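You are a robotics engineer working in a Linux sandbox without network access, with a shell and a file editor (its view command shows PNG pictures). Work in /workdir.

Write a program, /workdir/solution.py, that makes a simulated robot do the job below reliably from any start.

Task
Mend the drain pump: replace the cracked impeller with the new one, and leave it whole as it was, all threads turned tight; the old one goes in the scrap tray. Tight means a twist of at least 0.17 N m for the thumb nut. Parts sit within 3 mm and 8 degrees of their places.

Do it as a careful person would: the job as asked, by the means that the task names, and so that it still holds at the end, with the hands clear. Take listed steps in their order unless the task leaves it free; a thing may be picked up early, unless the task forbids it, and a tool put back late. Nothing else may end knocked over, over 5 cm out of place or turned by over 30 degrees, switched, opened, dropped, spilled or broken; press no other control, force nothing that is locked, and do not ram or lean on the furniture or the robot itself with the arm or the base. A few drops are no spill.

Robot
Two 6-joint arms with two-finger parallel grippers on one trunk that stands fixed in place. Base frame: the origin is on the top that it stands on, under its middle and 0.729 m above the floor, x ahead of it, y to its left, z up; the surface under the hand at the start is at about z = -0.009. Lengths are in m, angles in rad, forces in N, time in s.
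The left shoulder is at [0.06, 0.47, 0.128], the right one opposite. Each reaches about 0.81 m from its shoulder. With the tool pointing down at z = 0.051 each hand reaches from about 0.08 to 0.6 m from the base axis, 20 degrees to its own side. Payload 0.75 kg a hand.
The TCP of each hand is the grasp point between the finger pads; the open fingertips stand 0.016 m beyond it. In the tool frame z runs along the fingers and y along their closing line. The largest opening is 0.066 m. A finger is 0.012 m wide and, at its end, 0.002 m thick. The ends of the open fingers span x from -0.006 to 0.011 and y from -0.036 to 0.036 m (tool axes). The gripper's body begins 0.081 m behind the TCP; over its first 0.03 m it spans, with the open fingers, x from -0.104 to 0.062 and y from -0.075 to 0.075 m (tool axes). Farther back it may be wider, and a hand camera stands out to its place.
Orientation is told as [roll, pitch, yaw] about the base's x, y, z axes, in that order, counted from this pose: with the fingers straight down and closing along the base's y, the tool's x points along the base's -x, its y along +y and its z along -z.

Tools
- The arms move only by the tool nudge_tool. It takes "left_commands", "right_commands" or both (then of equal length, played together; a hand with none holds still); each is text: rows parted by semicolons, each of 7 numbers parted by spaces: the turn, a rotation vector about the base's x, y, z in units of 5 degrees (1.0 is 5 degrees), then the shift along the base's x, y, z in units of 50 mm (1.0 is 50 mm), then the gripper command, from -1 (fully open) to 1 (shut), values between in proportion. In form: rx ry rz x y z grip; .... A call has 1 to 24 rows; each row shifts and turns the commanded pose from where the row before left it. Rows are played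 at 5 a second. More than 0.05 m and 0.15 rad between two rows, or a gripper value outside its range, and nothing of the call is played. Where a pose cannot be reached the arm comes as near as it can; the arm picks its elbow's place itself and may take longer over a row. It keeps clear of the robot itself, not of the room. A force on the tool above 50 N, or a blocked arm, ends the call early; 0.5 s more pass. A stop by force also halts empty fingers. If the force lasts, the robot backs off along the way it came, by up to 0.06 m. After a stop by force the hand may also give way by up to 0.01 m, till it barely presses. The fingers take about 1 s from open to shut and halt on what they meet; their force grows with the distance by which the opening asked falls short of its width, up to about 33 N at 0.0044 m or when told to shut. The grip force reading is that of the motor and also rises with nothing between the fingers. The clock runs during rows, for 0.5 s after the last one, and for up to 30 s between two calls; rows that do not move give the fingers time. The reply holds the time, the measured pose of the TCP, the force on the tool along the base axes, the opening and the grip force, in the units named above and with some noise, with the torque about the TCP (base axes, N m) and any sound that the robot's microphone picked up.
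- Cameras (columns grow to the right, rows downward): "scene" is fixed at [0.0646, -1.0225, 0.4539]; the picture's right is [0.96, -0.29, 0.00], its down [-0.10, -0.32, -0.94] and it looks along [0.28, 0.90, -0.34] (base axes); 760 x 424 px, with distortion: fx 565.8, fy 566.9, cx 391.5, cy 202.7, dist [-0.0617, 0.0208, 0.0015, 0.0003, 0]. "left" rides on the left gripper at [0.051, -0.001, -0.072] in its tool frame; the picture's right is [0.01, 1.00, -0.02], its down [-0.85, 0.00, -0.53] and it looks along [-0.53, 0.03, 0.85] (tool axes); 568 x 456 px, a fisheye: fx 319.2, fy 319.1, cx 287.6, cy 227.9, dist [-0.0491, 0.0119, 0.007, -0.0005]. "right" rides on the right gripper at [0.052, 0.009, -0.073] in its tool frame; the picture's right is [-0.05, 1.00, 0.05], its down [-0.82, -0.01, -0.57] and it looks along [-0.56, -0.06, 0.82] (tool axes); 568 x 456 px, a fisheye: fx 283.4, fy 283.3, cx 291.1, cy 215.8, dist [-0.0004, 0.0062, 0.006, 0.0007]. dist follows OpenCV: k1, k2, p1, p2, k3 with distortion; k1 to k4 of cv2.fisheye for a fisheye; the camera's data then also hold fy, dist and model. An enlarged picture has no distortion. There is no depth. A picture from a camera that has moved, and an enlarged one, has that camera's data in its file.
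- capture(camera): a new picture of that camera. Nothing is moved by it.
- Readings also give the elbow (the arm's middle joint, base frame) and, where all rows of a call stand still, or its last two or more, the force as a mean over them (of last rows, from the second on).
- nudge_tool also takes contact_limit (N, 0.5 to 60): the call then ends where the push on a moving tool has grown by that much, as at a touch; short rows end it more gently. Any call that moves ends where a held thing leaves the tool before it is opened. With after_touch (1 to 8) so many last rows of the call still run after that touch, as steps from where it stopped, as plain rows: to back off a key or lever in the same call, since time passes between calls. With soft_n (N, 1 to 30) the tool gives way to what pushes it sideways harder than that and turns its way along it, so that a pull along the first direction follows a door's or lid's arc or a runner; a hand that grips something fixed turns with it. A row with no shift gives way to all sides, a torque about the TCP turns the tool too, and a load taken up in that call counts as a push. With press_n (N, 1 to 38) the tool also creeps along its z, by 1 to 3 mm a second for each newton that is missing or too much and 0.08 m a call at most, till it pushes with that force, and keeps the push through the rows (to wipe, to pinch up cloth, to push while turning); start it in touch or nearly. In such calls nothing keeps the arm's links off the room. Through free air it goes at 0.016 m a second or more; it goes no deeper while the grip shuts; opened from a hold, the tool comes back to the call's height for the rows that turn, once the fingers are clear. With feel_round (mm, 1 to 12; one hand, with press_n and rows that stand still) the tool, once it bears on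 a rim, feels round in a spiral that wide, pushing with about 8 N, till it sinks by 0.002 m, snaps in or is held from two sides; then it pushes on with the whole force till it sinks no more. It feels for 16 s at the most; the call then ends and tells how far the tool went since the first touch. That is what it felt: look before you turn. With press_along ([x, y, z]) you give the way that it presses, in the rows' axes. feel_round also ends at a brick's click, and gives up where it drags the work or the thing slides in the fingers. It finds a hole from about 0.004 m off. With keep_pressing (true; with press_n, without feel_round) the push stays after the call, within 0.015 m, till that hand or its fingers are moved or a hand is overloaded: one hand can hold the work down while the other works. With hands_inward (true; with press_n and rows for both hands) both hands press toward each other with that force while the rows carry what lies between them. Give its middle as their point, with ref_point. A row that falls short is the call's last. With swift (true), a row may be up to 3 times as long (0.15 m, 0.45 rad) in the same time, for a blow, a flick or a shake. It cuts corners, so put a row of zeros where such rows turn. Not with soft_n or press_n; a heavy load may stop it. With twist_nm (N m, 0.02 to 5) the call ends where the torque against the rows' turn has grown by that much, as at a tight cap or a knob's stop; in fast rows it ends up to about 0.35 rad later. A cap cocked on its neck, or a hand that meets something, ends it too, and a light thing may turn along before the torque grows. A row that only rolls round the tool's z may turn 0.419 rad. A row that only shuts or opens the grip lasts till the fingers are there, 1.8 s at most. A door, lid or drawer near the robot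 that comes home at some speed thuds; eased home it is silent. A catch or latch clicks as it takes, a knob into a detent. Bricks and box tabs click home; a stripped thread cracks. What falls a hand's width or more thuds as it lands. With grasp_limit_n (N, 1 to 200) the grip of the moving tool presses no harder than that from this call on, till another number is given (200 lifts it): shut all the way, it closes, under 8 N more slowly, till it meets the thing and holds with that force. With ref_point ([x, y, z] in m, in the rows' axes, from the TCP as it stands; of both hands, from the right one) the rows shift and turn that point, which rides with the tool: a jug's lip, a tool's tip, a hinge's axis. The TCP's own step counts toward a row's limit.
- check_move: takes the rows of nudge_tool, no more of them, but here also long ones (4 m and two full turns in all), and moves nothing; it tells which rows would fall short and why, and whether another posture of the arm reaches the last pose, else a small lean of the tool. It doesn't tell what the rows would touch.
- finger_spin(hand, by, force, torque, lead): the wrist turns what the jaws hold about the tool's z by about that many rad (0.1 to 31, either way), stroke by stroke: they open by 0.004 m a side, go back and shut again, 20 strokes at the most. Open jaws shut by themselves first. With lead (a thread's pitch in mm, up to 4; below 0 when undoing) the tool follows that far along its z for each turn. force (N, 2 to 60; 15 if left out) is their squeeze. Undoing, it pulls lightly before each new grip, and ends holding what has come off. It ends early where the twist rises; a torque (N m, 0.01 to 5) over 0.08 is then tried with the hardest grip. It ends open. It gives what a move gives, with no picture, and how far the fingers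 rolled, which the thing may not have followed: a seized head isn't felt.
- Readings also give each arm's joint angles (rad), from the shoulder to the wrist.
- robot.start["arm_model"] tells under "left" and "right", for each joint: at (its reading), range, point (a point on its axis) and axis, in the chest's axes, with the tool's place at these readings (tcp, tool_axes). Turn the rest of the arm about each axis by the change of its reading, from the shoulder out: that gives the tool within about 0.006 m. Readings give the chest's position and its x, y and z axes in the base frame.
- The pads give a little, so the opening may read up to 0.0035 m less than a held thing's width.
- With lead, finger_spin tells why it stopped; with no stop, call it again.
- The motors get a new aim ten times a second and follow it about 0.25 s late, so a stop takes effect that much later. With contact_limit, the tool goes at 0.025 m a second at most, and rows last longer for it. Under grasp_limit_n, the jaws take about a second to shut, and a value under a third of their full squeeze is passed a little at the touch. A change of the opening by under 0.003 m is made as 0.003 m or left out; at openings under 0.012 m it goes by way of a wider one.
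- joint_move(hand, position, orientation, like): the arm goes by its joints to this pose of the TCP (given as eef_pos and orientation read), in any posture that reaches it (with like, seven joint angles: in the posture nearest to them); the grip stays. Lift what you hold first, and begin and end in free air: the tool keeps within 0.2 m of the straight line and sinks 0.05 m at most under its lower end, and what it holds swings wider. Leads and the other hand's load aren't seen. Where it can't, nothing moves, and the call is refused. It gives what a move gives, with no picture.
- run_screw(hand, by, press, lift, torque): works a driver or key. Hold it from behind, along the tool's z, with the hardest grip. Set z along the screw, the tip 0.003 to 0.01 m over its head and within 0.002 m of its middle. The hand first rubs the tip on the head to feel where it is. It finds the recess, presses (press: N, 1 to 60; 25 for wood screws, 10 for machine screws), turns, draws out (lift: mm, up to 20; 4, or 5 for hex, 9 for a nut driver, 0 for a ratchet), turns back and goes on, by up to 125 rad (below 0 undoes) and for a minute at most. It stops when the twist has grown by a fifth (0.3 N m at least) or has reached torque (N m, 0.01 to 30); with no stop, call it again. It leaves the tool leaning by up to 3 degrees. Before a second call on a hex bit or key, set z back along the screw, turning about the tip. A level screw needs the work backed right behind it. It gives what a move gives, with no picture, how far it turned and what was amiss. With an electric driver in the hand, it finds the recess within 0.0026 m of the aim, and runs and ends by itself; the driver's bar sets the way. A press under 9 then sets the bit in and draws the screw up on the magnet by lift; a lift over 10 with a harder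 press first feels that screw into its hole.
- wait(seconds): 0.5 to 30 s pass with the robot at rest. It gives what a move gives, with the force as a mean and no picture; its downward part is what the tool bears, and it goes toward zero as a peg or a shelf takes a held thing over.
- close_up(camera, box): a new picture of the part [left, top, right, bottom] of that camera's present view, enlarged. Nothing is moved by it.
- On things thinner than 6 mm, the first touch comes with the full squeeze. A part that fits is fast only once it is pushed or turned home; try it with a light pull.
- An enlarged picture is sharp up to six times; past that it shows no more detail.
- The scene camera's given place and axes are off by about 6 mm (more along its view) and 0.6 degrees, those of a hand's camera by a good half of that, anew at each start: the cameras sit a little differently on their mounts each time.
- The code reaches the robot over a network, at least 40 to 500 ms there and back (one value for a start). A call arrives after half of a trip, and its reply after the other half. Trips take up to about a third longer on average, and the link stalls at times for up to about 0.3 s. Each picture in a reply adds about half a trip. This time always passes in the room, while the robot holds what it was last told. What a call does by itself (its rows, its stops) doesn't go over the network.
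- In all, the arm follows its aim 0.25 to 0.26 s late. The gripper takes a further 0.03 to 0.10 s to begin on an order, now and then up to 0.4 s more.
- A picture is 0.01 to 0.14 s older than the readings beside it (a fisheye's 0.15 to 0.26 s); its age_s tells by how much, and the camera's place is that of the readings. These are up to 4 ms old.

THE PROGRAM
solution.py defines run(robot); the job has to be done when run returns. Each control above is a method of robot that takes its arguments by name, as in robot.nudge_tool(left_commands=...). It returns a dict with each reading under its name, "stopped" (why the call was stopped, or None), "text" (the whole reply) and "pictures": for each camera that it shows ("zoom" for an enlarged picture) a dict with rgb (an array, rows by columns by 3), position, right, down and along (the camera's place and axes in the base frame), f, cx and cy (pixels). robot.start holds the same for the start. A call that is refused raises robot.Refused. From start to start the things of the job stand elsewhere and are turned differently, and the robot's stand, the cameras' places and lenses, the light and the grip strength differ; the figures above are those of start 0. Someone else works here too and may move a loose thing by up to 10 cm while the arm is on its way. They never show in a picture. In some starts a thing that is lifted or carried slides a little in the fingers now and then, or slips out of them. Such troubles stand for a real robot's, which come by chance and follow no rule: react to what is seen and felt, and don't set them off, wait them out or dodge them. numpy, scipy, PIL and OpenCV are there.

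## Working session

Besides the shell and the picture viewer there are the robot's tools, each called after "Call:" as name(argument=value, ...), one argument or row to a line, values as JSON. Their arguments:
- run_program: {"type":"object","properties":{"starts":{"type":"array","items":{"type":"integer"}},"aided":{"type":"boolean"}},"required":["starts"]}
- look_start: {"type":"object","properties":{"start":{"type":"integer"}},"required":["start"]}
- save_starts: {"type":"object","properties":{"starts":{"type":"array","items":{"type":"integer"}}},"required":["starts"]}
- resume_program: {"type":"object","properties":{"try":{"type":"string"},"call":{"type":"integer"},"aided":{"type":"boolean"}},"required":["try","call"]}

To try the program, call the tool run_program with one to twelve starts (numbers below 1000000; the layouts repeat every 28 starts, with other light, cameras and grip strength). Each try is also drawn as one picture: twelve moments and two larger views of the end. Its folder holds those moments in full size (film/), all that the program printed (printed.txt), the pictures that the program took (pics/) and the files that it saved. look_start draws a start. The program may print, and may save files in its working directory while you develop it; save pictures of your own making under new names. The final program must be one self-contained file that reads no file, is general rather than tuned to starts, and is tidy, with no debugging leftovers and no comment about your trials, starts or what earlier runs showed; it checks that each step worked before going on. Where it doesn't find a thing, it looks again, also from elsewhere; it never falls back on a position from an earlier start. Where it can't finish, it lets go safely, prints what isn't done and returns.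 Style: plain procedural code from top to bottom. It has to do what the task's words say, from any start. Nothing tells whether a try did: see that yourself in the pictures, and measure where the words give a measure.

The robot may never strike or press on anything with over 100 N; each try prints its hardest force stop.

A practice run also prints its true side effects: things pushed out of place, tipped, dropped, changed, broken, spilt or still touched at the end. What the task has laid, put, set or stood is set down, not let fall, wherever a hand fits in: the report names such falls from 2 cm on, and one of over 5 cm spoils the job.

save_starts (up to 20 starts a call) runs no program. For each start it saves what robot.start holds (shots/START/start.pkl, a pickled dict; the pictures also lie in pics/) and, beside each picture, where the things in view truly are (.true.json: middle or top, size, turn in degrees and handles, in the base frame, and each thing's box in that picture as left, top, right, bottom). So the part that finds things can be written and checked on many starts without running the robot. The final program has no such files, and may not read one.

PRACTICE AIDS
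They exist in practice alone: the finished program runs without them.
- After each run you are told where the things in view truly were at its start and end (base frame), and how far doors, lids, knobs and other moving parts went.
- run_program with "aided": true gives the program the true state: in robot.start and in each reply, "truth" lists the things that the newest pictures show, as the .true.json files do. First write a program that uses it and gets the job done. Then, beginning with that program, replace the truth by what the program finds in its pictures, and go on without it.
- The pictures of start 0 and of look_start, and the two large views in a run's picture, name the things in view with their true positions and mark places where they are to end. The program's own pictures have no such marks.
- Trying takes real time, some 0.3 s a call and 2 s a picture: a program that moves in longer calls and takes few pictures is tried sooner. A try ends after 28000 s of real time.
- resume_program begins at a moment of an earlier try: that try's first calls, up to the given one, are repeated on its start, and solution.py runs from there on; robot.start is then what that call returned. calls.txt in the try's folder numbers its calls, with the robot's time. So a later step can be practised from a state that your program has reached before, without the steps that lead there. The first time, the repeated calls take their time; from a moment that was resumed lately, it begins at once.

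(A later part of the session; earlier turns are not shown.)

```bash
cd /workdir && wc -l src/*.py && cat build.py && cat src/a_geom.py src/b_parts.py
```

```text
  192 src/a_geom.py
   59 src/b_parts.py
  141 src/c_vision.py
  318 src/d_motion.py
  143 src/e_look.py
  276 src/f_find.py
  174 src/g_handle.py
  106 src/h_nuts.py
  169 src/y_job.py
   43 src/z_dev.py
 1621 total
import sys,re,glob,pickle,base64
# build.py [final] [extra.py] [resume=run:call]
args=sys.argv[1:]
final='final' in args
fs=sorted(glob.glob('/workdir/src/[a-y]_*.py'))
src=''.join(open(f).read() for f in fs)
if final:
    src=''.join(l for l in src.splitlines(True) if not l.rstrip().endswith('#D')).rstrip()+'\n'
else:
    src+='\n'+open('/workdir/src/z_dev.py').read()
    for a in args:
        if a.startswith('resume='):
            run,call,*at=a[7:].split(':');f=open(f'/workdir/runs/{run}/states.pkl','rb')
            while True:
                c,tag,job=pickle.load(f)
                if str(c)==call or tag==call: break
            if at:
                c=int(at[0])
                for k,n,aim,q,F,M,gap,h in pickle.load(open(f'/workdir/runs/{run}/trace.pkl','rb')):
                    if k<=c: job['arms'][n]['aim']=aim
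            for a_ in job['arms'].values(): a_.setdefault('rub',.06)
            print('resume at call',c,tag)
            src+='\ndef new_job(robot):\n    job=pickle.loads(base64.b64decode(%r));job["robot"]=robot;DEV["calls"]=%d;take_readings(job,robot.start) if "left_eef_pos" in robot.start else 0\n    return job\n'%(base64.b64encode(pickle.dumps(job)),c)
    for a in args:
        if a.endswith('.py'): src+='\n'+open(a).read()
compile(src,'solution.py','exec')
open('/workdir/solution.py','w').write(src)
import cv2
import numpy as np
from numpy.lib.stride_tricks import sliding_window_view
from scipy.linalg import block_diag
from scipy.spatial import ConvexHull

MM = 0.001
DEG = np.pi / 180
UP = np.array([0.0, 0.0, 1.0])
FINGERS_DOWN = np.diag([-1.0, 1.0, -1.0])


# ---------------------------------------------------------------- poses

def rot(vector):
    return cv2.Rodrigues(np.asarray(vector, float))[0]


def rotvec(R):
    v = np.array([R[2, 1] - R[1, 2], R[0, 2] - R[2, 0], R[1, 0] - R[0, 1]]) / 2
    sine, cosine = np.linalg.norm(v), (np.trace(R) - 1) / 2
    if cosine < -0.9:
        return cv2.Rodrigues(np.ascontiguousarray(R))[0].ravel()
    return v * (np.arctan2(sine, cosine) / sine if sine > 1e-12 else 1.0)


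def pose(position=(0, 0, 0), R=None):
    T = np.eye(4)
    T[:3, 3] = position
    if R is not None:
        T[:3, :3] = R
    return T


def level(position, yaw):
    return pose(position, rot(UP * yaw))


def inv(T):
    return pose(-T[:3, :3].T @ T[:3, 3], T[:3, :3].T)


def apply(T, points):
    return np.asarray(points, float) @ T[:3, :3].T + T[:3, 3]


def shifted(T, by):
    return pose(T[:3, 3] + by, T[:3, :3])


def plus(T, step):
    """T after a shift step[:3] and a turn step[3:] about its own origin."""
    return pose(T[:3, 3] + step[:3], rot(step[3:]) @ T[:3, :3])


def minus(A, B):
    """The step that takes B to A."""
    return np.r_[A[:3, 3] - B[:3, 3], rotvec(A[:3, :3] @ B[:3, :3].T)]


def unit(v):
    return v / np.maximum(np.linalg.norm(v, axis=-1, keepdims=True), 1e-12)


def size(v):
    return float(np.linalg.norm(v))


def wrap(angle, period=2 * np.pi):
    return (angle + period / 2) % period - period / 2


def yaw_of(T):
    return float(np.arctan2(-T[0, 1], T[1, 1]))


def tilt_of(T):
    return float(np.arccos(np.clip(T[2, 2], -1, 1)))


def swing(a, b):
    """The smallest rotation that takes direction a to direction b."""
    axis = np.cross(a, b)
    return rot(unit(axis) * np.arctan2(size(axis), np.dot(a, b)))


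# ---------------------------------------------------------------- shapes (given in mm)

def path(points, spacing=1.5):
    """Evenly spaced rows of [point, direction] along a polyline."""
    points = np.asarray(points, float)
    steps = np.diff(points, axis=0)
    ends = np.r_[0, np.cumsum(np.linalg.norm(steps, axis=1))]
    count = max(2, int(round(ends[-1] / spacing)))
    at = (np.arange(count) + 0.5) * ends[-1] / count
    k = np.searchsorted(ends, at) - 1
    along = unit(steps[k])
    return np.c_[points[k] + along * (at - ends[k])[:, None], along]


def ring(radius, z, y=0.0, count=None):
    count = count or int(np.clip(4 * radius, 28, 120))
    a = np.arange(count) * 2 * np.pi / count
    return np.c_[radius * np.cos(a), y + radius * np.sin(a), np.full(count, z), -np.sin(a), np.cos(a), 0 * a]


def piece(edges=(), corners=None, sides=()):
    """Sharp edges, the corners of a convex body that hides what is behind it, and round sides."""
    return {"edges": list(edges), "bodies": [] if corners is None else [np.asarray(corners, float)],
            "sides": list(sides)}


def cylinder(radius, z0, z1, y=0.0, hole=0.0, top_radius=None, foot=True, top=True):
    upper = top_radius or radius
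    edges = [ring(upper, z1, y)] * top + [ring(radius, z0, y)] * foot + [ring(hole, z1, y)] * bool(hole)
    corners = np.r_[ring(radius, z0, y, 24), ring(upper, z1, y, 24)][:, :3]
    return piece(edges, corners, [np.array([0, y, z0, radius, 0, y, z1, upper])])


def prism(outline, z0, z1, spacing=2.0, foot=True):
    outline = np.asarray(outline, float)
    low, high = (np.c_[outline, np.full(len(outline), z)] for z in (z0, z1))
    edges = [path(np.r_[face, face[:1]], spacing) for face in [high] + [low] * foot]
    if len(outline) == 4:
        edges += [path([a, b], spacing) for a, b in zip(low, high)]
    return piece(edges, np.r_[low, high])


def block(x0, x1, y0, y1, z0, z1, spacing=2.0, foot=True):
    return prism([(x0, y0), (x1, y0), (x1, y1), (x0, y1)], z0, z1, spacing, foot)


def wall(line, thickness, z0, z1):
    """The pieces of a thin upright wall along a curved line."""
    out = unit(np.cross(np.gradient(line, axis=0), UP)) * thickness / 2
    tops, feet = ([line + side * out + UP * z for side in (-1, 1)] for z in (z1, z0))
    edges = [path(np.r_[top, foot[-1:]], 1.8) for top, foot in zip(tops, feet)] + [path(foot, 3.5) for foot in feet]
    return [piece(edges)] + [piece(corners=np.vstack([e[k:k + 3:2] for e in tops + feet])) for k in range(0, len(line) - 2, 2)]


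def round_outline(circles):
    """The outline of a band stretched round circles (x, y, radius)."""
    points = np.vstack([ring(r, 0, y, 72)[:, :2] + (x, 0) for x, y, r in circles])
    return points[ConvexHull(points).vertices]


def placed(pieces, T):
    R = T[:3, :3]
    return [{"edges": [np.c_[apply(T, e[:, :3]), e[:, 3:] @ R.T] for e in p["edges"]],
             "bodies": [apply(T, b) for b in p["bodies"]],
             "sides": [np.r_[apply(T, s[:3]), s[3], apply(T, s[4:7]), s[7]] for s in p["sides"]]} for p in pieces]


def shape(pieces, scale=1.0):
    """Pieces joined into one model, in metres."""
    k = scale * MM
    bodies = [b * k for p in pieces for b in p["bodies"]]
    faces = [np.unique(ConvexHull(b).equations.round(7), axis=0) for b in bodies]
    edges = [e for p in pieces for e in p["edges"]] + [np.zeros((0, 6))]
    return {"edges": np.vstack(edges) * [k, k, k, 1, 1, 1], "sides": [s * k for p in pieces for s in p["sides"]],
            "faces": np.vstack(faces + [np.zeros((0, 4))]), "first": np.cumsum([0] + [len(f) for f in faces])[:-1]}


def hidden(model, points, eye, margin=-0.15 * MM):
    """Which points the model's bodies hide from the eye (all in the model's frame)."""
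    if not len(model["faces"]) or not len(points):
        return np.zeros(len(points), bool)
    normals, offsets = model["faces"][:, :3], model["faces"][:, 3] - margin
    at_point = (points @ normals.T + offsets).astype(np.float32)
    change = (normals @ eye + offsets).astype(np.float32) - at_point
    change[change == 0] = 1e-12
    crossing = -at_point / change
    enter = np.maximum.reduceat(np.where(change < 0, crossing, 0), model["first"], axis=1)
    leave = np.minimum.reduceat(np.where(change > 0, crossing, 1), model["first"], axis=1)
    return (np.maximum(enter, 0) < np.minimum(leave, 1)).any(axis=1)


def outlines(model, eye):
    """The model's sharp edges and the outlines of its round sides, as seen from the eye."""
    rows = [model["edges"]]
    for side in model["sides"]:
        a, b = side[:3], side[4:7]
        axis = unit(b - a)
        height = (eye - a) @ axis
        out = eye - a - height * axis
        cosine = (side[3] + (side[7] - side[3]) * height / size(b - a)) / max(size(out), 1e-9)
        if abs(cosine) < 0.9:
            for sign in (-1, 1):
                way = cosine * unit(out) + sign * np.sqrt(1 - cosine ** 2) * np.cross(axis, unit(out))
                rows.append(path([a + way * side[3], b + way * side[7]], 2 * MM))
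    return np.vstack(rows)


# ---------------------------------------------------------------- the pump's parts, each with its foot at z = 0

STUD_Y, STUD_TOP = 52.0, 125.9
COVER = [block(-23.9, 23.9, -64, 64, 0, 7.7), cylinder(12.93, 7.7, 24.7, top=False),
         cylinder(14.16, 24.7, 31.85, hole=10.87, top_radius=12.5), piece([ring(4, 7.7, y) for y in (-STUD_Y, STUD_Y)])]
NUT = [cylinder(6.4, 0, 5.4, top=False), cylinder(12.2, 5.4, 15.8, hole=3.5)]
KNURL = ring(1, 0, count=72)[:, :3] * [[1 if mark == "^" else 0.96] for mark in
                                       "^^_^^^__^^__^__^^^__^^_^^^_^^^_^^^_^^^__^^__^^_^^__^^__^^___^___^___^^__"]
KNURLED_NUT = [piece([path(np.r_[KNURL, KNURL[:1]] * radius + UP * z, 0.5)
                      for radius, z in ((12.5, 5.35), (12.5, 15.5), (12.1, 16), (3.66, 16))], cylinder(12, 5.5, 15.9)["bodies"][0])]
OUTLET = [cylinder(9.52, 36, 62.9, top=False, foot=False), cylinder(10.67, 62.9, 70, hole=7.35, top_radius=9)]
HOUSING = ([cylinder(36.4, 0, 21.45), cylinder(21.67, 21.45, 37.85, hole=13.74)]
           + [block(-11, 11, side * 35, side * 63.9, 0, 7.6) for side in (-1, 1)]
           + [cylinder(8.9, 7.6, 37.65, side * STUD_Y, hole=4) for side in (-1, 1)]
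           + placed(OUTLET, pose((0, 0, 11.25), rot((0, -np.pi / 2, 0)))))
VANE = wall([rot(UP * (0.527 + 0.61 * t))[:, 0] * (7.6 + 18.2 * t) for t in np.linspace(0, 1, 9)], 1.6, 2.2, 12.5)
IMPELLER = ([cylinder(26, 0, 2.2), cylinder(8, 2.2, 21.2, hole=3.4, foot=False)]
            + [p for k in range(6) for p in placed(VANE, level((0, 0, 0), k * np.pi / 3))])
FLANGE = round_outline([(0, 0, 43.9)] + [(x, y, 7.65) for x in (-9.15, 9.15) for y in (-59.05, 59.05)])
STUDS = {side: [cylinder(2.87, 68, 124.4, side * STUD_Y, top=False),
                cylinder(2.87, 124.4, STUD_TOP, side * STUD_Y, top_radius=2, foot=False)] for side in (-1, 1)}
MOTOR = ([block(-49.5, 59.4, -74.45, 74.45, 0, 6.6, 3, foot=False), block(-30.5, 30.5, -30.1, 30.1, 6.6, 33.4, 4),
          piece(corners=block(28, 57, -30, 30, 6, 36)["bodies"][0]), cylinder(23.5, 33.4, 60.3, top=False, foot=False),
          prism(FLANGE, 60.3, 68), piece([ring(30.9, 70.7, count=90), ring(28.05, 70.55, count=90)])]
         + STUDS[-1] + STUDS[1])
TRAY = [prism(round_outline([(x, y, radius) for x in (-34, 34) for y in (-49, 49)]), 0, 22, spacing, foot=False)
        for radius, spacing in ((16, 2), (12, 6))]

# seat: its place on the motor; pin: how far the shaft or stud reaches up from there; width: across the fingers;
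# tips: the fingertips' height on it; turns: its symmetry
PARTS = {
    "old impeller": {"pieces": IMPELLER, "seat": (0, 0, 70.4), "pin": 19, "width": 16, "tips": 14.5, "top": 21.5, "turns": 6},
    "new impeller": {"pieces": IMPELLER, "seat": (0, 0, 70.4), "pin": 19, "width": 16, "tips": 14.5, "top": 21.5, "turns": 6},
    "housing": {"pieces": HOUSING, "seat": (0, 0, 68), "pin": 58, "width": 43.3, "tips": 25, "top": 38, "turns": 1},
    "cover": {"pieces": COVER, "seat": (0, 0, 105.8), "pin": 20.1, "width": 27, "tips": 15, "top": 32, "turns": 2},
    "left nut": {"pieces": NUT, "seat": (0, STUD_Y, 113.7), "pin": 12.2, "width": 24.6, "tips": 5, "top": 16, "turns": 0},
    "right nut": {"pieces": NUT, "seat": (0, -STUD_Y, 113.7), "pin": 12.2, "width": 24.6, "tips": 5, "top": 16, "turns": 0},
}

# The hand, in the tool's frame.
FINGERTIP = 15.8 * MM
PAD_MIDDLE = 3.0 * MM
NUT_AXIS = 2.0 * MM
WIDEST = 0.066
WRIST_END = 2.85


def finger_shape(gap):
    """Both fingers in the tool's frame, with the edges that the hand's camera sees in outline."""
    outline = np.array([(-14.3, 3.64, -20), (-1.35, 0, 15.8), (8.68, 0, 15.8), (8.68, 1.6, 15.8), (15.5, 18.15, -20)])
    wedge = np.r_[outline, [(-1.35, 1.6, 15.8), (-29, 7.7, -60), (23.3, 7.7, -60), (23.3, 37, -60), (-29, 37, -60)]]
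    knuckle = np.array([(x, y, z) for x in (-30, 20) for y in (12, 42) for z in (-24, -60)])
    pieces = []
    for side in (-1, 1):
        flip, out = (1, side, 1), (0, side * (gap / 2 / MM - 0.1), 0)
        pieces += [piece([path(outline * flip + out, 0.6)], wedge * flip + out), piece([], knuckle * flip + out)]
    return shape(pieces)
```

```bash
cd /workdir && cat src/c_vision.py src/d_motion.py
```

```text
# ---------------------------------------------------------------- fitting a model's edges to a picture

def pixels(picture, points):
    """Where points of the camera's frame fall in a picture."""
    if picture.get("model") == "fisheye":
        off_axis = np.maximum(np.hypot(points[:, 0], points[:, 1]), 1e-9)
        angle = np.minimum(np.arctan2(off_axis, points[:, 2]), 1.4)
        bent = angle * np.polyval(np.r_[picture["dist"][::-1], 1], angle ** 2)
        flat = points[:, :2] * (bent / off_axis)[:, None]
    else:
        flat = points[:, :2] / np.maximum(points[:, 2:], 1e-3)
    return flat * (picture["f"], picture.get("fy", picture["f"])) + (picture["cx"] - 0.5, picture["cy"] - 0.5)


def sample(image, uv):
    uv = np.asarray(uv, np.float32)
    grid = uv if uv.ndim == 3 else uv[None]
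    got = cv2.remap(image, grid[..., 0], grid[..., 1], cv2.INTER_LINEAR)
    return got if uv.ndim == 3 else got[0]


def prepared(picture):
    """A picture with its colour gradients, in units of a clear edge."""
    image = cv2.GaussianBlur(np.sqrt(picture["rgb"].astype(np.float32) + 8), (0, 0), 1.0)
    gx, gy = cv2.Scharr(image, -1, 1, 0) / 32, cv2.Scharr(image, -1, 0, 1) / 32
    grain = np.median(np.sqrt((gx ** 2 + gy ** 2).sum(axis=2)))
    clear = np.float32(0.05 + 3 * grain)
    return dict(picture, gx=gx / clear, gy=gy / clear, maps={})


def visible(picture, model, T, blockers=(), most=900):
    """Edge points of a model at pose T (camera frame) that the picture should show."""
    rows = outlines(model, inv(T)[:3, 3])
    rows = rows[::max(1, len(rows) // (2 * most))]
    points = apply(T, rows[:, :3])
    uv = pixels(picture, points)
    keep = (points[:, 2] > 0.02) & (uv > 4).all(axis=1) & (uv < np.array(picture["rgb"].shape[1::-1]) - 5).all(axis=1)
    keep &= np.linalg.norm(np.cross(unit(points), rows[:, 3:] @ T[:3, :3].T), axis=1) > 0.25
    keep[keep] = ~hidden(model, rows[keep, :3], inv(T)[:3, 3])
    for other, at in blockers:
        back = inv(at)
        keep[keep] = ~hidden(other, apply(back, points[keep]), back[:3, 3], 0.7 * MM)
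    return rows[keep]


def projected(picture, rows, T):
    points = apply(T, rows[:, :3])
    uv = pixels(picture, points)
    along = unit(pixels(picture, points + rows[:, 3:] @ T[:3, :3].T * 1e-4) - uv)
    return points, uv, np.c_[-along[:, 1], along[:, 0]]


def edges_across(picture, uv, normals, reach):
    """For each point: the offsets along its normal at which like-directed edges lie, and their strengths."""
    steps = np.arange(-reach - 1, reach + 2, dtype=float)
    grid = uv[:, None] + normals[:, None] * steps[None, :, None]
    gx, gy = sample(picture["gx"], grid), sample(picture["gy"], grid)
    nx, ny = normals[:, None, :1], normals[:, None, 1:]
    across = np.linalg.norm(gx * nx + gy * ny, axis=2)
    askew = np.linalg.norm(gx * ny - gy * nx, axis=2)[:, 1:-1]
    before, here, after = across[:, :-2], across[:, 1:-1], across[:, 2:]
    peak = (here > before) & (here >= after)
    offsets = steps[1:-1] + peak * 0.5 * (after - before) / np.maximum(2 * here - before - after, 1e-6)
    return offsets, peak * np.clip(here - 1.5 * askew - 0.15, 0, 3)


def tie(up, across, height, tilt, turn):
    """The information in a pose that is known to within these spreads."""
    along = np.outer(up, up)
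    flat = np.eye(3) - along
    return block_diag(flat / across ** 2 + along / height ** 2, flat / tilt ** 2 + along / turn ** 2)


def fit(picture, model, T, blockers, prior, reach=8):
    """Refines the pose T of a model. Gives the pose, the share of its edges found, and the fit's information."""
    first = T
    result = {"pose": T, "score": 0.0, "count": 0, "info": np.zeros((6, 6))}
    for widths in ([0.6 * reach, 0.45 * reach, 0.3 * reach], [0.25 * reach + 0.5, 1.8, 1.3], [1.0, 0.8, 0.8]):
        rows = visible(picture, model, T, blockers)
        if len(rows) < 25:
            return result
        points, uv, normals = projected(picture, rows, T)
        moves = [np.eye(3)[k] + 0 * points for k in range(3)] + [np.cross(np.eye(3)[k], points - T[:3, 3]) for k in range(3)]
        J = np.stack([((pixels(picture, points + 1e-5 * m) - uv) * normals).sum(axis=1) / 1e-5 for m in moves], axis=1)
        offsets, strengths = edges_across(picture, uv, normals, int(2 * widths[0]) + 2)
        step = np.zeros(6)
        for width in np.repeat(widths, 2):
            likely = strengths * np.exp(-0.5 * ((offsets - (J @ step)[:, None]) / width) ** 2)
            best = likely.argmax(axis=1)[:, None]
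            weight = np.take_along_axis(likely, best, 1)[:, 0]
            weight = weight / np.maximum(np.take_along_axis(strengths, best, 1)[:, 0], 1)
            weighted = J.T * weight / (2 * width) ** 2
            info = weighted @ J
            step = np.linalg.solve(info + prior, weighted @ np.take_along_axis(offsets, best, 1)[:, 0] - prior @ minus(T, first))
        T = plus(T, step)
    near = np.abs(offsets - (J @ step)[:, None]) < 1.3
    found = np.minimum(2 * (strengths * near).max(axis=1), 1)
    return {"pose": T, "score": float(found.mean()), "count": len(rows), "info": info}


def edge_maps(picture, cell):
    """For eight directions: how near each cell of the picture lies to an edge of that direction."""
    if cell not in picture["maps"]:
        gx, gy = picture["gx"], picture["gy"]
        xx, xy, yy = (gx * gx).sum(axis=2), (gx * gy).sum(axis=2), (gy * gy).sum(axis=2)
        maps = []
        for angle in np.arange(8) * np.pi / 8:
            c, s = np.float32(np.cos(angle)), np.float32(np.sin(angle))
            across = np.maximum(c * c * xx + 2 * c * s * xy + s * s * yy, 0)
            strength = np.sqrt(across) - 1.8 * np.sqrt(np.maximum(xx + yy - across, 0))
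            strength = cv2.dilate(np.clip(2 * strength - 0.9, 0, 1), np.ones((cell | 1, cell | 1), np.uint8))
            strength = cv2.GaussianBlur(strength, (0, 0), 0.6 * cell)[::cell, ::cell]
            maps.append(strength - 0.7 * cv2.blur(strength, (13, 13)))
        picture["maps"][cell] = np.array(maps)
    return picture["maps"][cell]


def search(picture, model, guesses, up, span, blockers, slack, keep=3, cell=3):
    """Slides each guessed pose by up to span across the direction up, and fits the best matches."""
    found = []
    for T in guesses:
        rows = visible(picture, model, T, blockers, most=200)
        if len(rows) < 25:
            continue
        points, uv, normals = projected(picture, rows, T)
        middle = points.mean(axis=0)
        ways = swing(UP, up if up[2] > 0 else -up)[:, :2].T
        per_metre = (pixels(picture, middle + ways * 1e-4) - pixels(picture, middle[None])) / 1e-4
        half = int(np.clip(span * np.linalg.norm(per_metre, axis=1).max() / cell, 1, 45))
        maps = np.pad(edge_maps(picture, cell), ((0, 0), (half, half + 1), (half, half + 1)))
        direction = np.round(np.arctan2(normals[:, 1], normals[:, 0]) * 8 / np.pi).astype(int) % 8
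        u, v = np.round(uv / cell).astype(int).T
        scores = sliding_window_view(maps, (2 * half + 1,) * 2, axis=(1, 2))[direction, v, u].sum(axis=0) / (len(rows) + 20)
        row, column = np.unravel_index(scores.argmax(), scores.shape)
        slide = np.linalg.solve(per_metre.T, (np.array([column, row]) - half) * cell) @ ways
        found.append((scores.max(), shifted(T, slide)))
    found.sort(key=lambda f: -f[0])
    fits = [fit(picture, model, T, blockers, tie(up, *slack), reach=2 * cell + 1) for _, T in found[:keep]]
    return sorted(fits, key=lambda f: -f["score"] * f["count"] / (f["count"] + 20))


# ---------------------------------------------------------------- the arms

JOINTS = [0, 1, 3, 4, 5, 6]
USUAL_JOINTS = np.array([1.1, 0.3, 1.3, 0.0, 1.6, 0.8])
DEAD_BAND = np.array([0.005, 0.0115, 0.01, 0.0015, 0.001, 0.006])
JITTER = np.array([0.0012, 0.002, 0.003, 0.001, 0.001, 0.002])
STIFFNESS = np.array([75.0, 250.0, 190.0, 65.0, 90.0, 15.0])

# The calibration holds, for each arm, joint offsets, their drift with the angle and the camera's error on its
# mount; then the size of the pump's parts and the pump's place (x, y, z, yaw).
SLOTS = {"left": 0, "right": 18}
SCALE, PUMP = 36, slice(37, 41)
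ARM_SPREAD = [0.02, 0.012, 0.015, 0.05, 0.035, 0.04] + [0.008] * 5 + [0.002] + [0.0003] * 3 + [0.002] * 3


def forward(arm, q):
    """The tool's pose at these joint angles, and its Jacobian."""
    model = arm["model"]
    T, axes, points = arm["chest"], [], []
    for angle, j in zip(q, JOINTS):
        axis, point = unit(np.array(model["axis"][j])), np.array(model["point"][j])
        axes.append(T[:3, :3] @ axis)
        points.append(apply(T, point))
        R = rot(axis * (angle - model["at"][j]))
        T = T @ pose(point - R @ point, R)
    T = T @ pose(model["tcp"], squared(np.transpose(model["tool_axes"])))
    return T, np.c_[np.cross(axes, T[:3, 3] - points), axes].T


def squared(R):
    u, _, vt = np.linalg.svd(R)
    return u @ vt


def within_range(arm, q):
    low, high = np.array(arm["model"]["range"])[JOINTS].T
    return np.clip(q, low + [0.02, 0.02, 0.3, 0.02, 0.02, 0.02], high - 0.02)


def joints_for(arm, T, q):
    """The joint angles near q that bring the tool to T, or as near to it as the arm reaches."""
    weights = np.array([1, 1, 1, 0.2, 0.2, 0.2])
    for _ in range(40):
        now, J = forward(arm, q)
        miss, J = minus(T, now) * weights, J * weights[:, None]
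        for _ in range(3):
            step = np.linalg.solve(J.T @ J + 1e-6 * np.eye(6), J.T @ miss)
            J = J * (np.abs(within_range(arm, q + np.sign(step)) - within_range(arm, q)) > 1e-9)
        q, before = within_range(arm, q + step / max(1.0, np.abs(step).max() / 0.3)), q
        if size(q - before) < 1e-6:
            break
    return q


def joint_error(x, arm, q):
    own = x[SLOTS[arm["name"]]:]
    return own[:6] + own[6:12] * (q - USUAL_JOINTS)


def tool_pose(job, arm, x=None):
    """Where the tool truly is."""
    x = job["x"] if x is None else x
    return forward(arm, arm["q"] + joint_error(x, arm, arm["q"]))[0]


def camera_mount(job, arm, x=None):
    x = job["x"] if x is None else x
    return plus(np.eye(4), x[SLOTS[arm["name"]]:][12:18]) @ arm["camera"]


def camera_pose(job, arm, x=None):
    return tool_pose(job, arm, x) @ camera_mount(job, arm, x)


def hand(position, yaw, lean=(0, 0, 0)):
    """A tool pose with the fingers down."""
    return pose(position, rot(lean) @ rot(UP * yaw) @ FINGERS_DOWN)


def hand_angles(arm, T):
    """The yaw (within the wrist's range) and the lean of a tool pose."""
    lean = swing(UP, -T[:3, 2])
    facing = heading(arm, T[:3, 3])
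    return facing + wrap(yaw_of(lean.T @ T[:3, :3]) - facing), rotvec(lean)


def heading(arm, point):
    """The yaw at which the wrist stands in the middle of its range over that point."""
    return float(np.arctan2(point[1] - arm["shoulder"][1], point[0] - arm["shoulder"][0]))


def distance(arm, point):
    return size(np.asarray(point)[:2] - arm["shoulder"][:2])


def take_readings(job, reply):
    for name, arm in job["arms"].items():
        roll, pitch, yaw = reply[name + "_orientation"]
        arm["read"] = pose(reply[name + "_eef_pos"], rot((0, 0, yaw)) @ rot((0, pitch, 0)) @ rot((roll, 0, 0)) @ FINGERS_DOWN)
        rounded = np.array(reply[name + "_joint angles"])[JOINTS]
        T, J = forward(arm, rounded)
        arm["q"] = rounded + np.linalg.solve(J.T @ J + 0.02 ** 2 * np.eye(6), J.T @ minus(arm["read"], T))
        arm["gap"] = reply[name + "_finger_gap"]
        arm["force"] = np.array(reply[name + "_contact_force"])
        arm["torque"] = np.array(reply[name + "_ft_torque"])
    return reply


def sag(arm, q):
    """By how much each joint's aim has to lead it to bear the arm's weight."""
    forearm = np.sin(q[1] + q[2])
    return np.array([0, -0.013 * forearm - 0.019 * np.sin(q[1]), -0.012 * forearm, 0, 0.002, 0]) + arm["trim"]


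def note_lead(arm):
    """Where each joint's aim stands in the band of its friction, from -1 to 1."""
    arm["lead"] = np.clip((arm["aim"] - arm["q"] - sag(arm, arm["q"])) / DEAD_BAND, -1, 1)


def play(job, arm, aims, grips=None, **limits):
    """Plays a row for each set of joint aims. A stop, or a part that slips away, interrupts the step."""
    rows = []
    for q, grip in zip(aims, grips or [arm["grip"]] * len(aims)):
        T = forward(arm, q)[0]
        step = minus(T, forward(arm, arm["aim"])[0])
        only_roll = size(np.cross(step[3:], T[:3, 2])) < 0.008
        count = int(max(size(step[:3]) / 0.048, size(step[3:]) / (0.41 if only_roll else 0.145))) + 1
        numbers = np.r_[step[3:] / (5 * DEG * count), step[:3] / (0.05 * count), grip]
        rows += [" ".join(f"{n:.5f}" for n in numbers)] * count
        arm["aim"], arm["grip"] = q, grip
    for first in range(0, len(rows), 24):
        commands = {arm["name"] + "_commands": "; ".join(rows[first:first + 24])}
        reply = take_readings(job, job["robot"].nudge_tool(**commands, **limits))
        trace(job, arm, reply)  #D
        if reply["stopped"] or "out of reach" in reply["text"]:
            raise InterruptedError(reply["stopped"] or f"the {arm['name']} hand did not reach its aim")
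    if arm["holds"] and not gripping(job, arm):
        raise InterruptedError(f"the {arm['holds']} slipped out of the fingers")


def gripping(job, arm):
    return arm["gap"] > 0.3 * PARTS[arm["holds"]]["width"] * mm(job)


def aim_anew(job, arm):
    """Sets the arm's aim to where the arm stands, since a stop leaves it unknown."""
    take_readings(job, job["robot"].wait(seconds=1))
    aim = within_range(arm, arm["q"] + sag(arm, arm["q"]))
    T = forward(arm, aim)[0]
    R = T[:3, :3] @ FINGERS_DOWN
    angles = np.array([np.arctan2(R[2, 1], R[2, 2]), -np.arcsin(R[2, 0]), np.arctan2(R[1, 0], R[0, 0])])
    take_readings(job, job["robot"].joint_move(hand=arm["name"], position=T[:3, 3].tolist(), orientation=angles.tolist(),
                                               like=np.insert(aim, 2, 0).tolist()))
    arm["aim"] = aim
    note_lead(arm)


def glide(job, arm, goals, pace=0.03):
    """Moves the tool through free air in straight lines between true poses, by about pace metres a row."""
    now, last, lead = tool_pose(job, arm), arm["q"], arm["lead"]
    q = last + joint_error(job["x"], arm, last)
    aims = []
    for goal in goals:
        (yaw0, lean0), (yaw1, lean1) = hand_angles(arm, now), hand_angles(arm, goal)
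        shift = goal[:3, 3] - now[:3, 3]
        count = int(max(size(shift) / pace, np.hypot(yaw1 - yaw0, size(lean1 - lean0)) / 0.09)) + 2
        for share in (1 - np.cos(np.pi * np.arange(1, count + 1) / count)) / 2:
            q = joints_for(arm, hand(now[:3, 3] + share * shift, yaw0 + share * (yaw1 - yaw0), lean0 + share * (lean1 - lean0)), q)
            station = q - joint_error(job["x"], arm, q - joint_error(job["x"], arm, q))
            lead, last = np.clip(lead + (station - last) / 0.003, -1, 1), station
            aims.append(within_range(arm, station + sag(arm, station) + 0.8 * DEAD_BAND * lead))
        now = goal
    play(job, arm, aims + aims[-1:])
    found = arm["aim"] - arm["q"] - sag(arm, arm["q"])
    log("    glide", arm["name"], "miss", (minus(tool_pose(job, arm), now)[:3] * 1000).round(1), "lead", lead.round(1), (found * 1000).round(0), "trim", (arm["trim"] * 1000).round(0))  #D
    arm["trim"] = arm["trim"] + 0.3 * np.clip(found - DEAD_BAND * lead, -0.012, 0.012)
    note_lead(arm)


def miss_of(job, arm, goal, tip):
    """The shift and turn that would take the point tip beyond the TCP to where goal has it."""
    return minus(goal @ pose(UP * tip), tool_pose(job, arm) @ pose(UP * tip))


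def inch(job, arm, miss, tip, allowed):
    """Makes one short move of the point tip beyond the TCP, sparing the joints that stick as far as is allowed."""
    now, J = forward(arm, arm["q"] + joint_error(job["x"], arm, arm["q"]))
    J = np.r_[J[:3] + np.cross(J[3:].T, now[:3, 2] * tip).T, J[3:]] / allowed[:, None]
    choices = []
    for pick in range(16):
        used = np.array([pick & 1, pick & 2, pick & 4, 1, 1, pick & 8]) > 0
        step = np.zeros(6)
        step[used] = np.linalg.lstsq(J[:, used], miss / allowed, rcond=None)[0]
        left = np.abs(miss / allowed - J @ step).max()
        choices.append((max(left - 0.7, 0) * 20 + left + 0.3 * np.sum((J * JITTER)[:, used] ** 2), step))
    step = min(choices, key=lambda c: c[0])[1]
    lead = np.where(np.abs(step) > 0.0004, np.sign(step), np.clip(arm["lead"], -0.6, 0.6))
    start, slack = arm["q"], 0.85 * DEAD_BAND * (lead - arm["lead"])
    count = int(size(miss[:3]) / (3 * MM)) + 1
    play(job, arm, [within_range(arm, arm["aim"] + slack + step * min(k / count, 1)) for k in range(1, count + 2)])
    slid = arm["q"] - start
    arm["lead"] = np.where(np.abs(slid) > 0.0025, np.sign(slid), np.clip(arm["lead"] + (step + slack - slid) / DEAD_BAND, -1, 1))


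def settle(job, arm, goal, tip, across):
    """Brings the point tip beyond the TCP to within across of where goal has it."""
    allowed = np.array([across, across, 1.3 * MM, 0.9 * DEG, 0.9 * DEG, 8 * DEG])
    for _ in range(8):
        miss = miss_of(job, arm, goal, tip)
        log("    settle", (miss * 1000).round(1))  #D
        if (np.abs(miss) < allowed).all():
            break
        inch(job, arm, miss, tip, allowed)


def slide(job, arm, shift):
    """Shifts the aim without turning it, which the arm follows most smoothly, and takes up the first joint's slack."""
    start, J = forward(arm, arm["aim"])
    swivel, before, lead = np.linalg.solve(J, np.r_[shift, 0, 0, 0])[0], arm["q"][0], arm["lead"][0]
    slack = 0.55 * DEAD_BAND[0] * (np.sign(swivel) - lead) * (abs(swivel) > 0.0007)
    count = int(size(shift) / (3 * MM)) + 1
    play(job, arm, [joints_for(arm, shifted(start, J[:3, 0] * slack + shift * min(k / count, 1)), arm["aim"])
                    for k in range(1, count + 2)])
    note_lead(arm)
    slid = arm["q"][0] - before
    arm["lead"][0] = np.sign(slid) if abs(slid) > 0.0012 else np.clip(lead + (swivel + slack) / DEAD_BAND[0], -1, 1)


def creep(job, arm, goal, tip=FINGERTIP, stride=8 * MM, force=5.0, leeway=0.0):
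    """Goes straight up or down to goal in short strides, till force resists. Gives the way that is left."""
    miss = miss_of(job, arm, goal, tip)
    way, behind, drag = np.sign(miss[2]), 0.0, 3.0
    turning_round = way * arm["lead"][2] > -0.2
    while way * miss[2] > 0.8 * MM:
        before = way * miss[2]
        asked = min(stride, max(0.6 * before, min(before, 2.5 * MM)))
        shift = np.r_[unit(miss[:2]) * np.clip(0.9 * (size(miss[:2]) - leeway), 0, 1.8 * MM), way * asked]
        if turning_round:
            inch(job, arm, np.r_[shift, 0, 0, 0], tip, np.array([0.5 * MM, 0.5 * MM, 0.8 * MM, DEG, DEG, DEG]))
        else:
            slide(job, arm, shift)
        miss, turning_round = miss_of(job, arm, goal, tip), False
        behind = max(behind + asked - before + way * miss[2], 0)
        resistance = -way * arm["force"][2]
        log("    creep", (miss * 1000).round(1), "behind %.1f" % (behind * 1000), "F", arm["force"])  #D
        if behind < 1.2 * MM:
            drag = np.clip(resistance, 2, 6)
        elif behind > 2 * MM and resistance > drag + force or behind > 16 * MM:
            break
    return way * miss[2]


def drive(job, arm, goal, tip, most):
    """Goes straight up or down to goal against a tight fit, with a force that grows to most. Gives the way that is left."""
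    miss = miss_of(job, arm, goal, tip)
    way, newtons, bound = np.sign(miss[2]), 2.0, np.array([0.4 * MM, 0.4 * MM, 3 * MM, 0.008, 0.008, 0])
    while way * miss[2] > 0.8 * MM and newtons <= most:
        before, J = way * miss[2], forward(arm, arm["q"] + joint_error(job["x"], arm, arm["q"]))[1]
        step = np.linalg.solve(J, np.clip(miss, -bound, bound))
        lead = step + DEAD_BAND * np.clip(step / 0.002, -0.85, 0.85) + way * newtons * J[2] / STIFFNESS
        play(job, arm, [within_range(arm, arm["q"] + sag(arm, arm["q"]) + lead)] * 2)
        note_lead(arm)
        miss = miss_of(job, arm, goal, tip)
        log("    drive", (miss * 1000).round(1), "newtons", newtons, "F", arm["force"], "M", arm["torque"])  #D
        newtons += 3.0 * (before - way * miss[2] < min(1.5 * MM, before / 2))
    return way * miss[2]


def grip_for(gap):
    return float(np.clip(1 - 2 * gap / WIDEST, -1, 1))


def set_fingers(job, arm, gap):
    if abs(grip_for(gap) - arm["grip"]) > 0.02:
        play(job, arm, [arm["aim"]] * 2, [grip_for(gap)] * 2)


def ease(job, arm, gap=None):
    """Stops pushing and lets the arm hang where it is; then opens the fingers to gap."""
    aim = arm["q"] + sag(arm, arm["q"]) + DEAD_BAND * (0, -0.4, 0, 0, 0, 0)
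    arm["holds"] = arm["holds"] if gap is None else None
    play(job, arm, [aim] * 3, [arm["grip"]] * 2 + [arm["grip"] if gap is None else grip_for(gap)])
    note_lead(arm)


def push(job, arm, newtons):
    """Bears straight down on what the hand touches."""
    torques = -newtons * forward(arm, arm["q"] + joint_error(job["x"], arm, arm["q"]))[1][2]
    lead = torques / STIFFNESS + DEAD_BAND * np.clip(torques / 0.5, -0.5, 0.5)
    play(job, arm, [within_range(arm, arm["q"] + sag(arm, arm["q"]) + lead)] * 3)
    note_lead(arm)
    state(job, arm, "push %g" % newtons)  #D


def wrist_angle(arm):
    return arm["side"] * arm["aim"][5]


def roll(job, arm, to, rise=0.0, **limits):
    """Rolls the wrist to the angle to (anticlockwise from above), round the axis of a nut between the pads.
    Gives the twist that resists, beyond the wrist's own friction."""
    first, turn = arm["aim"], to - wrist_angle(arm)
    start, J = forward(arm, first)
    count = int(abs(turn) / 0.4) + 1
    aims = []
    for share in np.arange(1, count + 1) / count:
        orbit = apply(start @ level((NUT_AXIS, 0, 0), -turn * share), (-NUT_AXIS, 0, 0)) - start[:3, 3]
        wrist = np.linalg.solve(J[:2, 3:5], orbit[:2])
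        aims.append(first + np.r_[0, rise * share / J[2, 1], 0, wrist, arm["side"] * turn * share])
    play(job, arm, aims + aims[-1:], **limits)
    note_lead(arm)
    state(job, arm, "roll %.2f" % (arm["side"] * arm["q"][5]))  #D
    twist = -np.sign(turn) * arm["torque"][2] - arm["rub"]
    if not arm["holds"] and abs(turn) > 0.15:
        arm["rub"] += 0.2 * np.clip(twist, -0.08, 0.08)
    return twist
```

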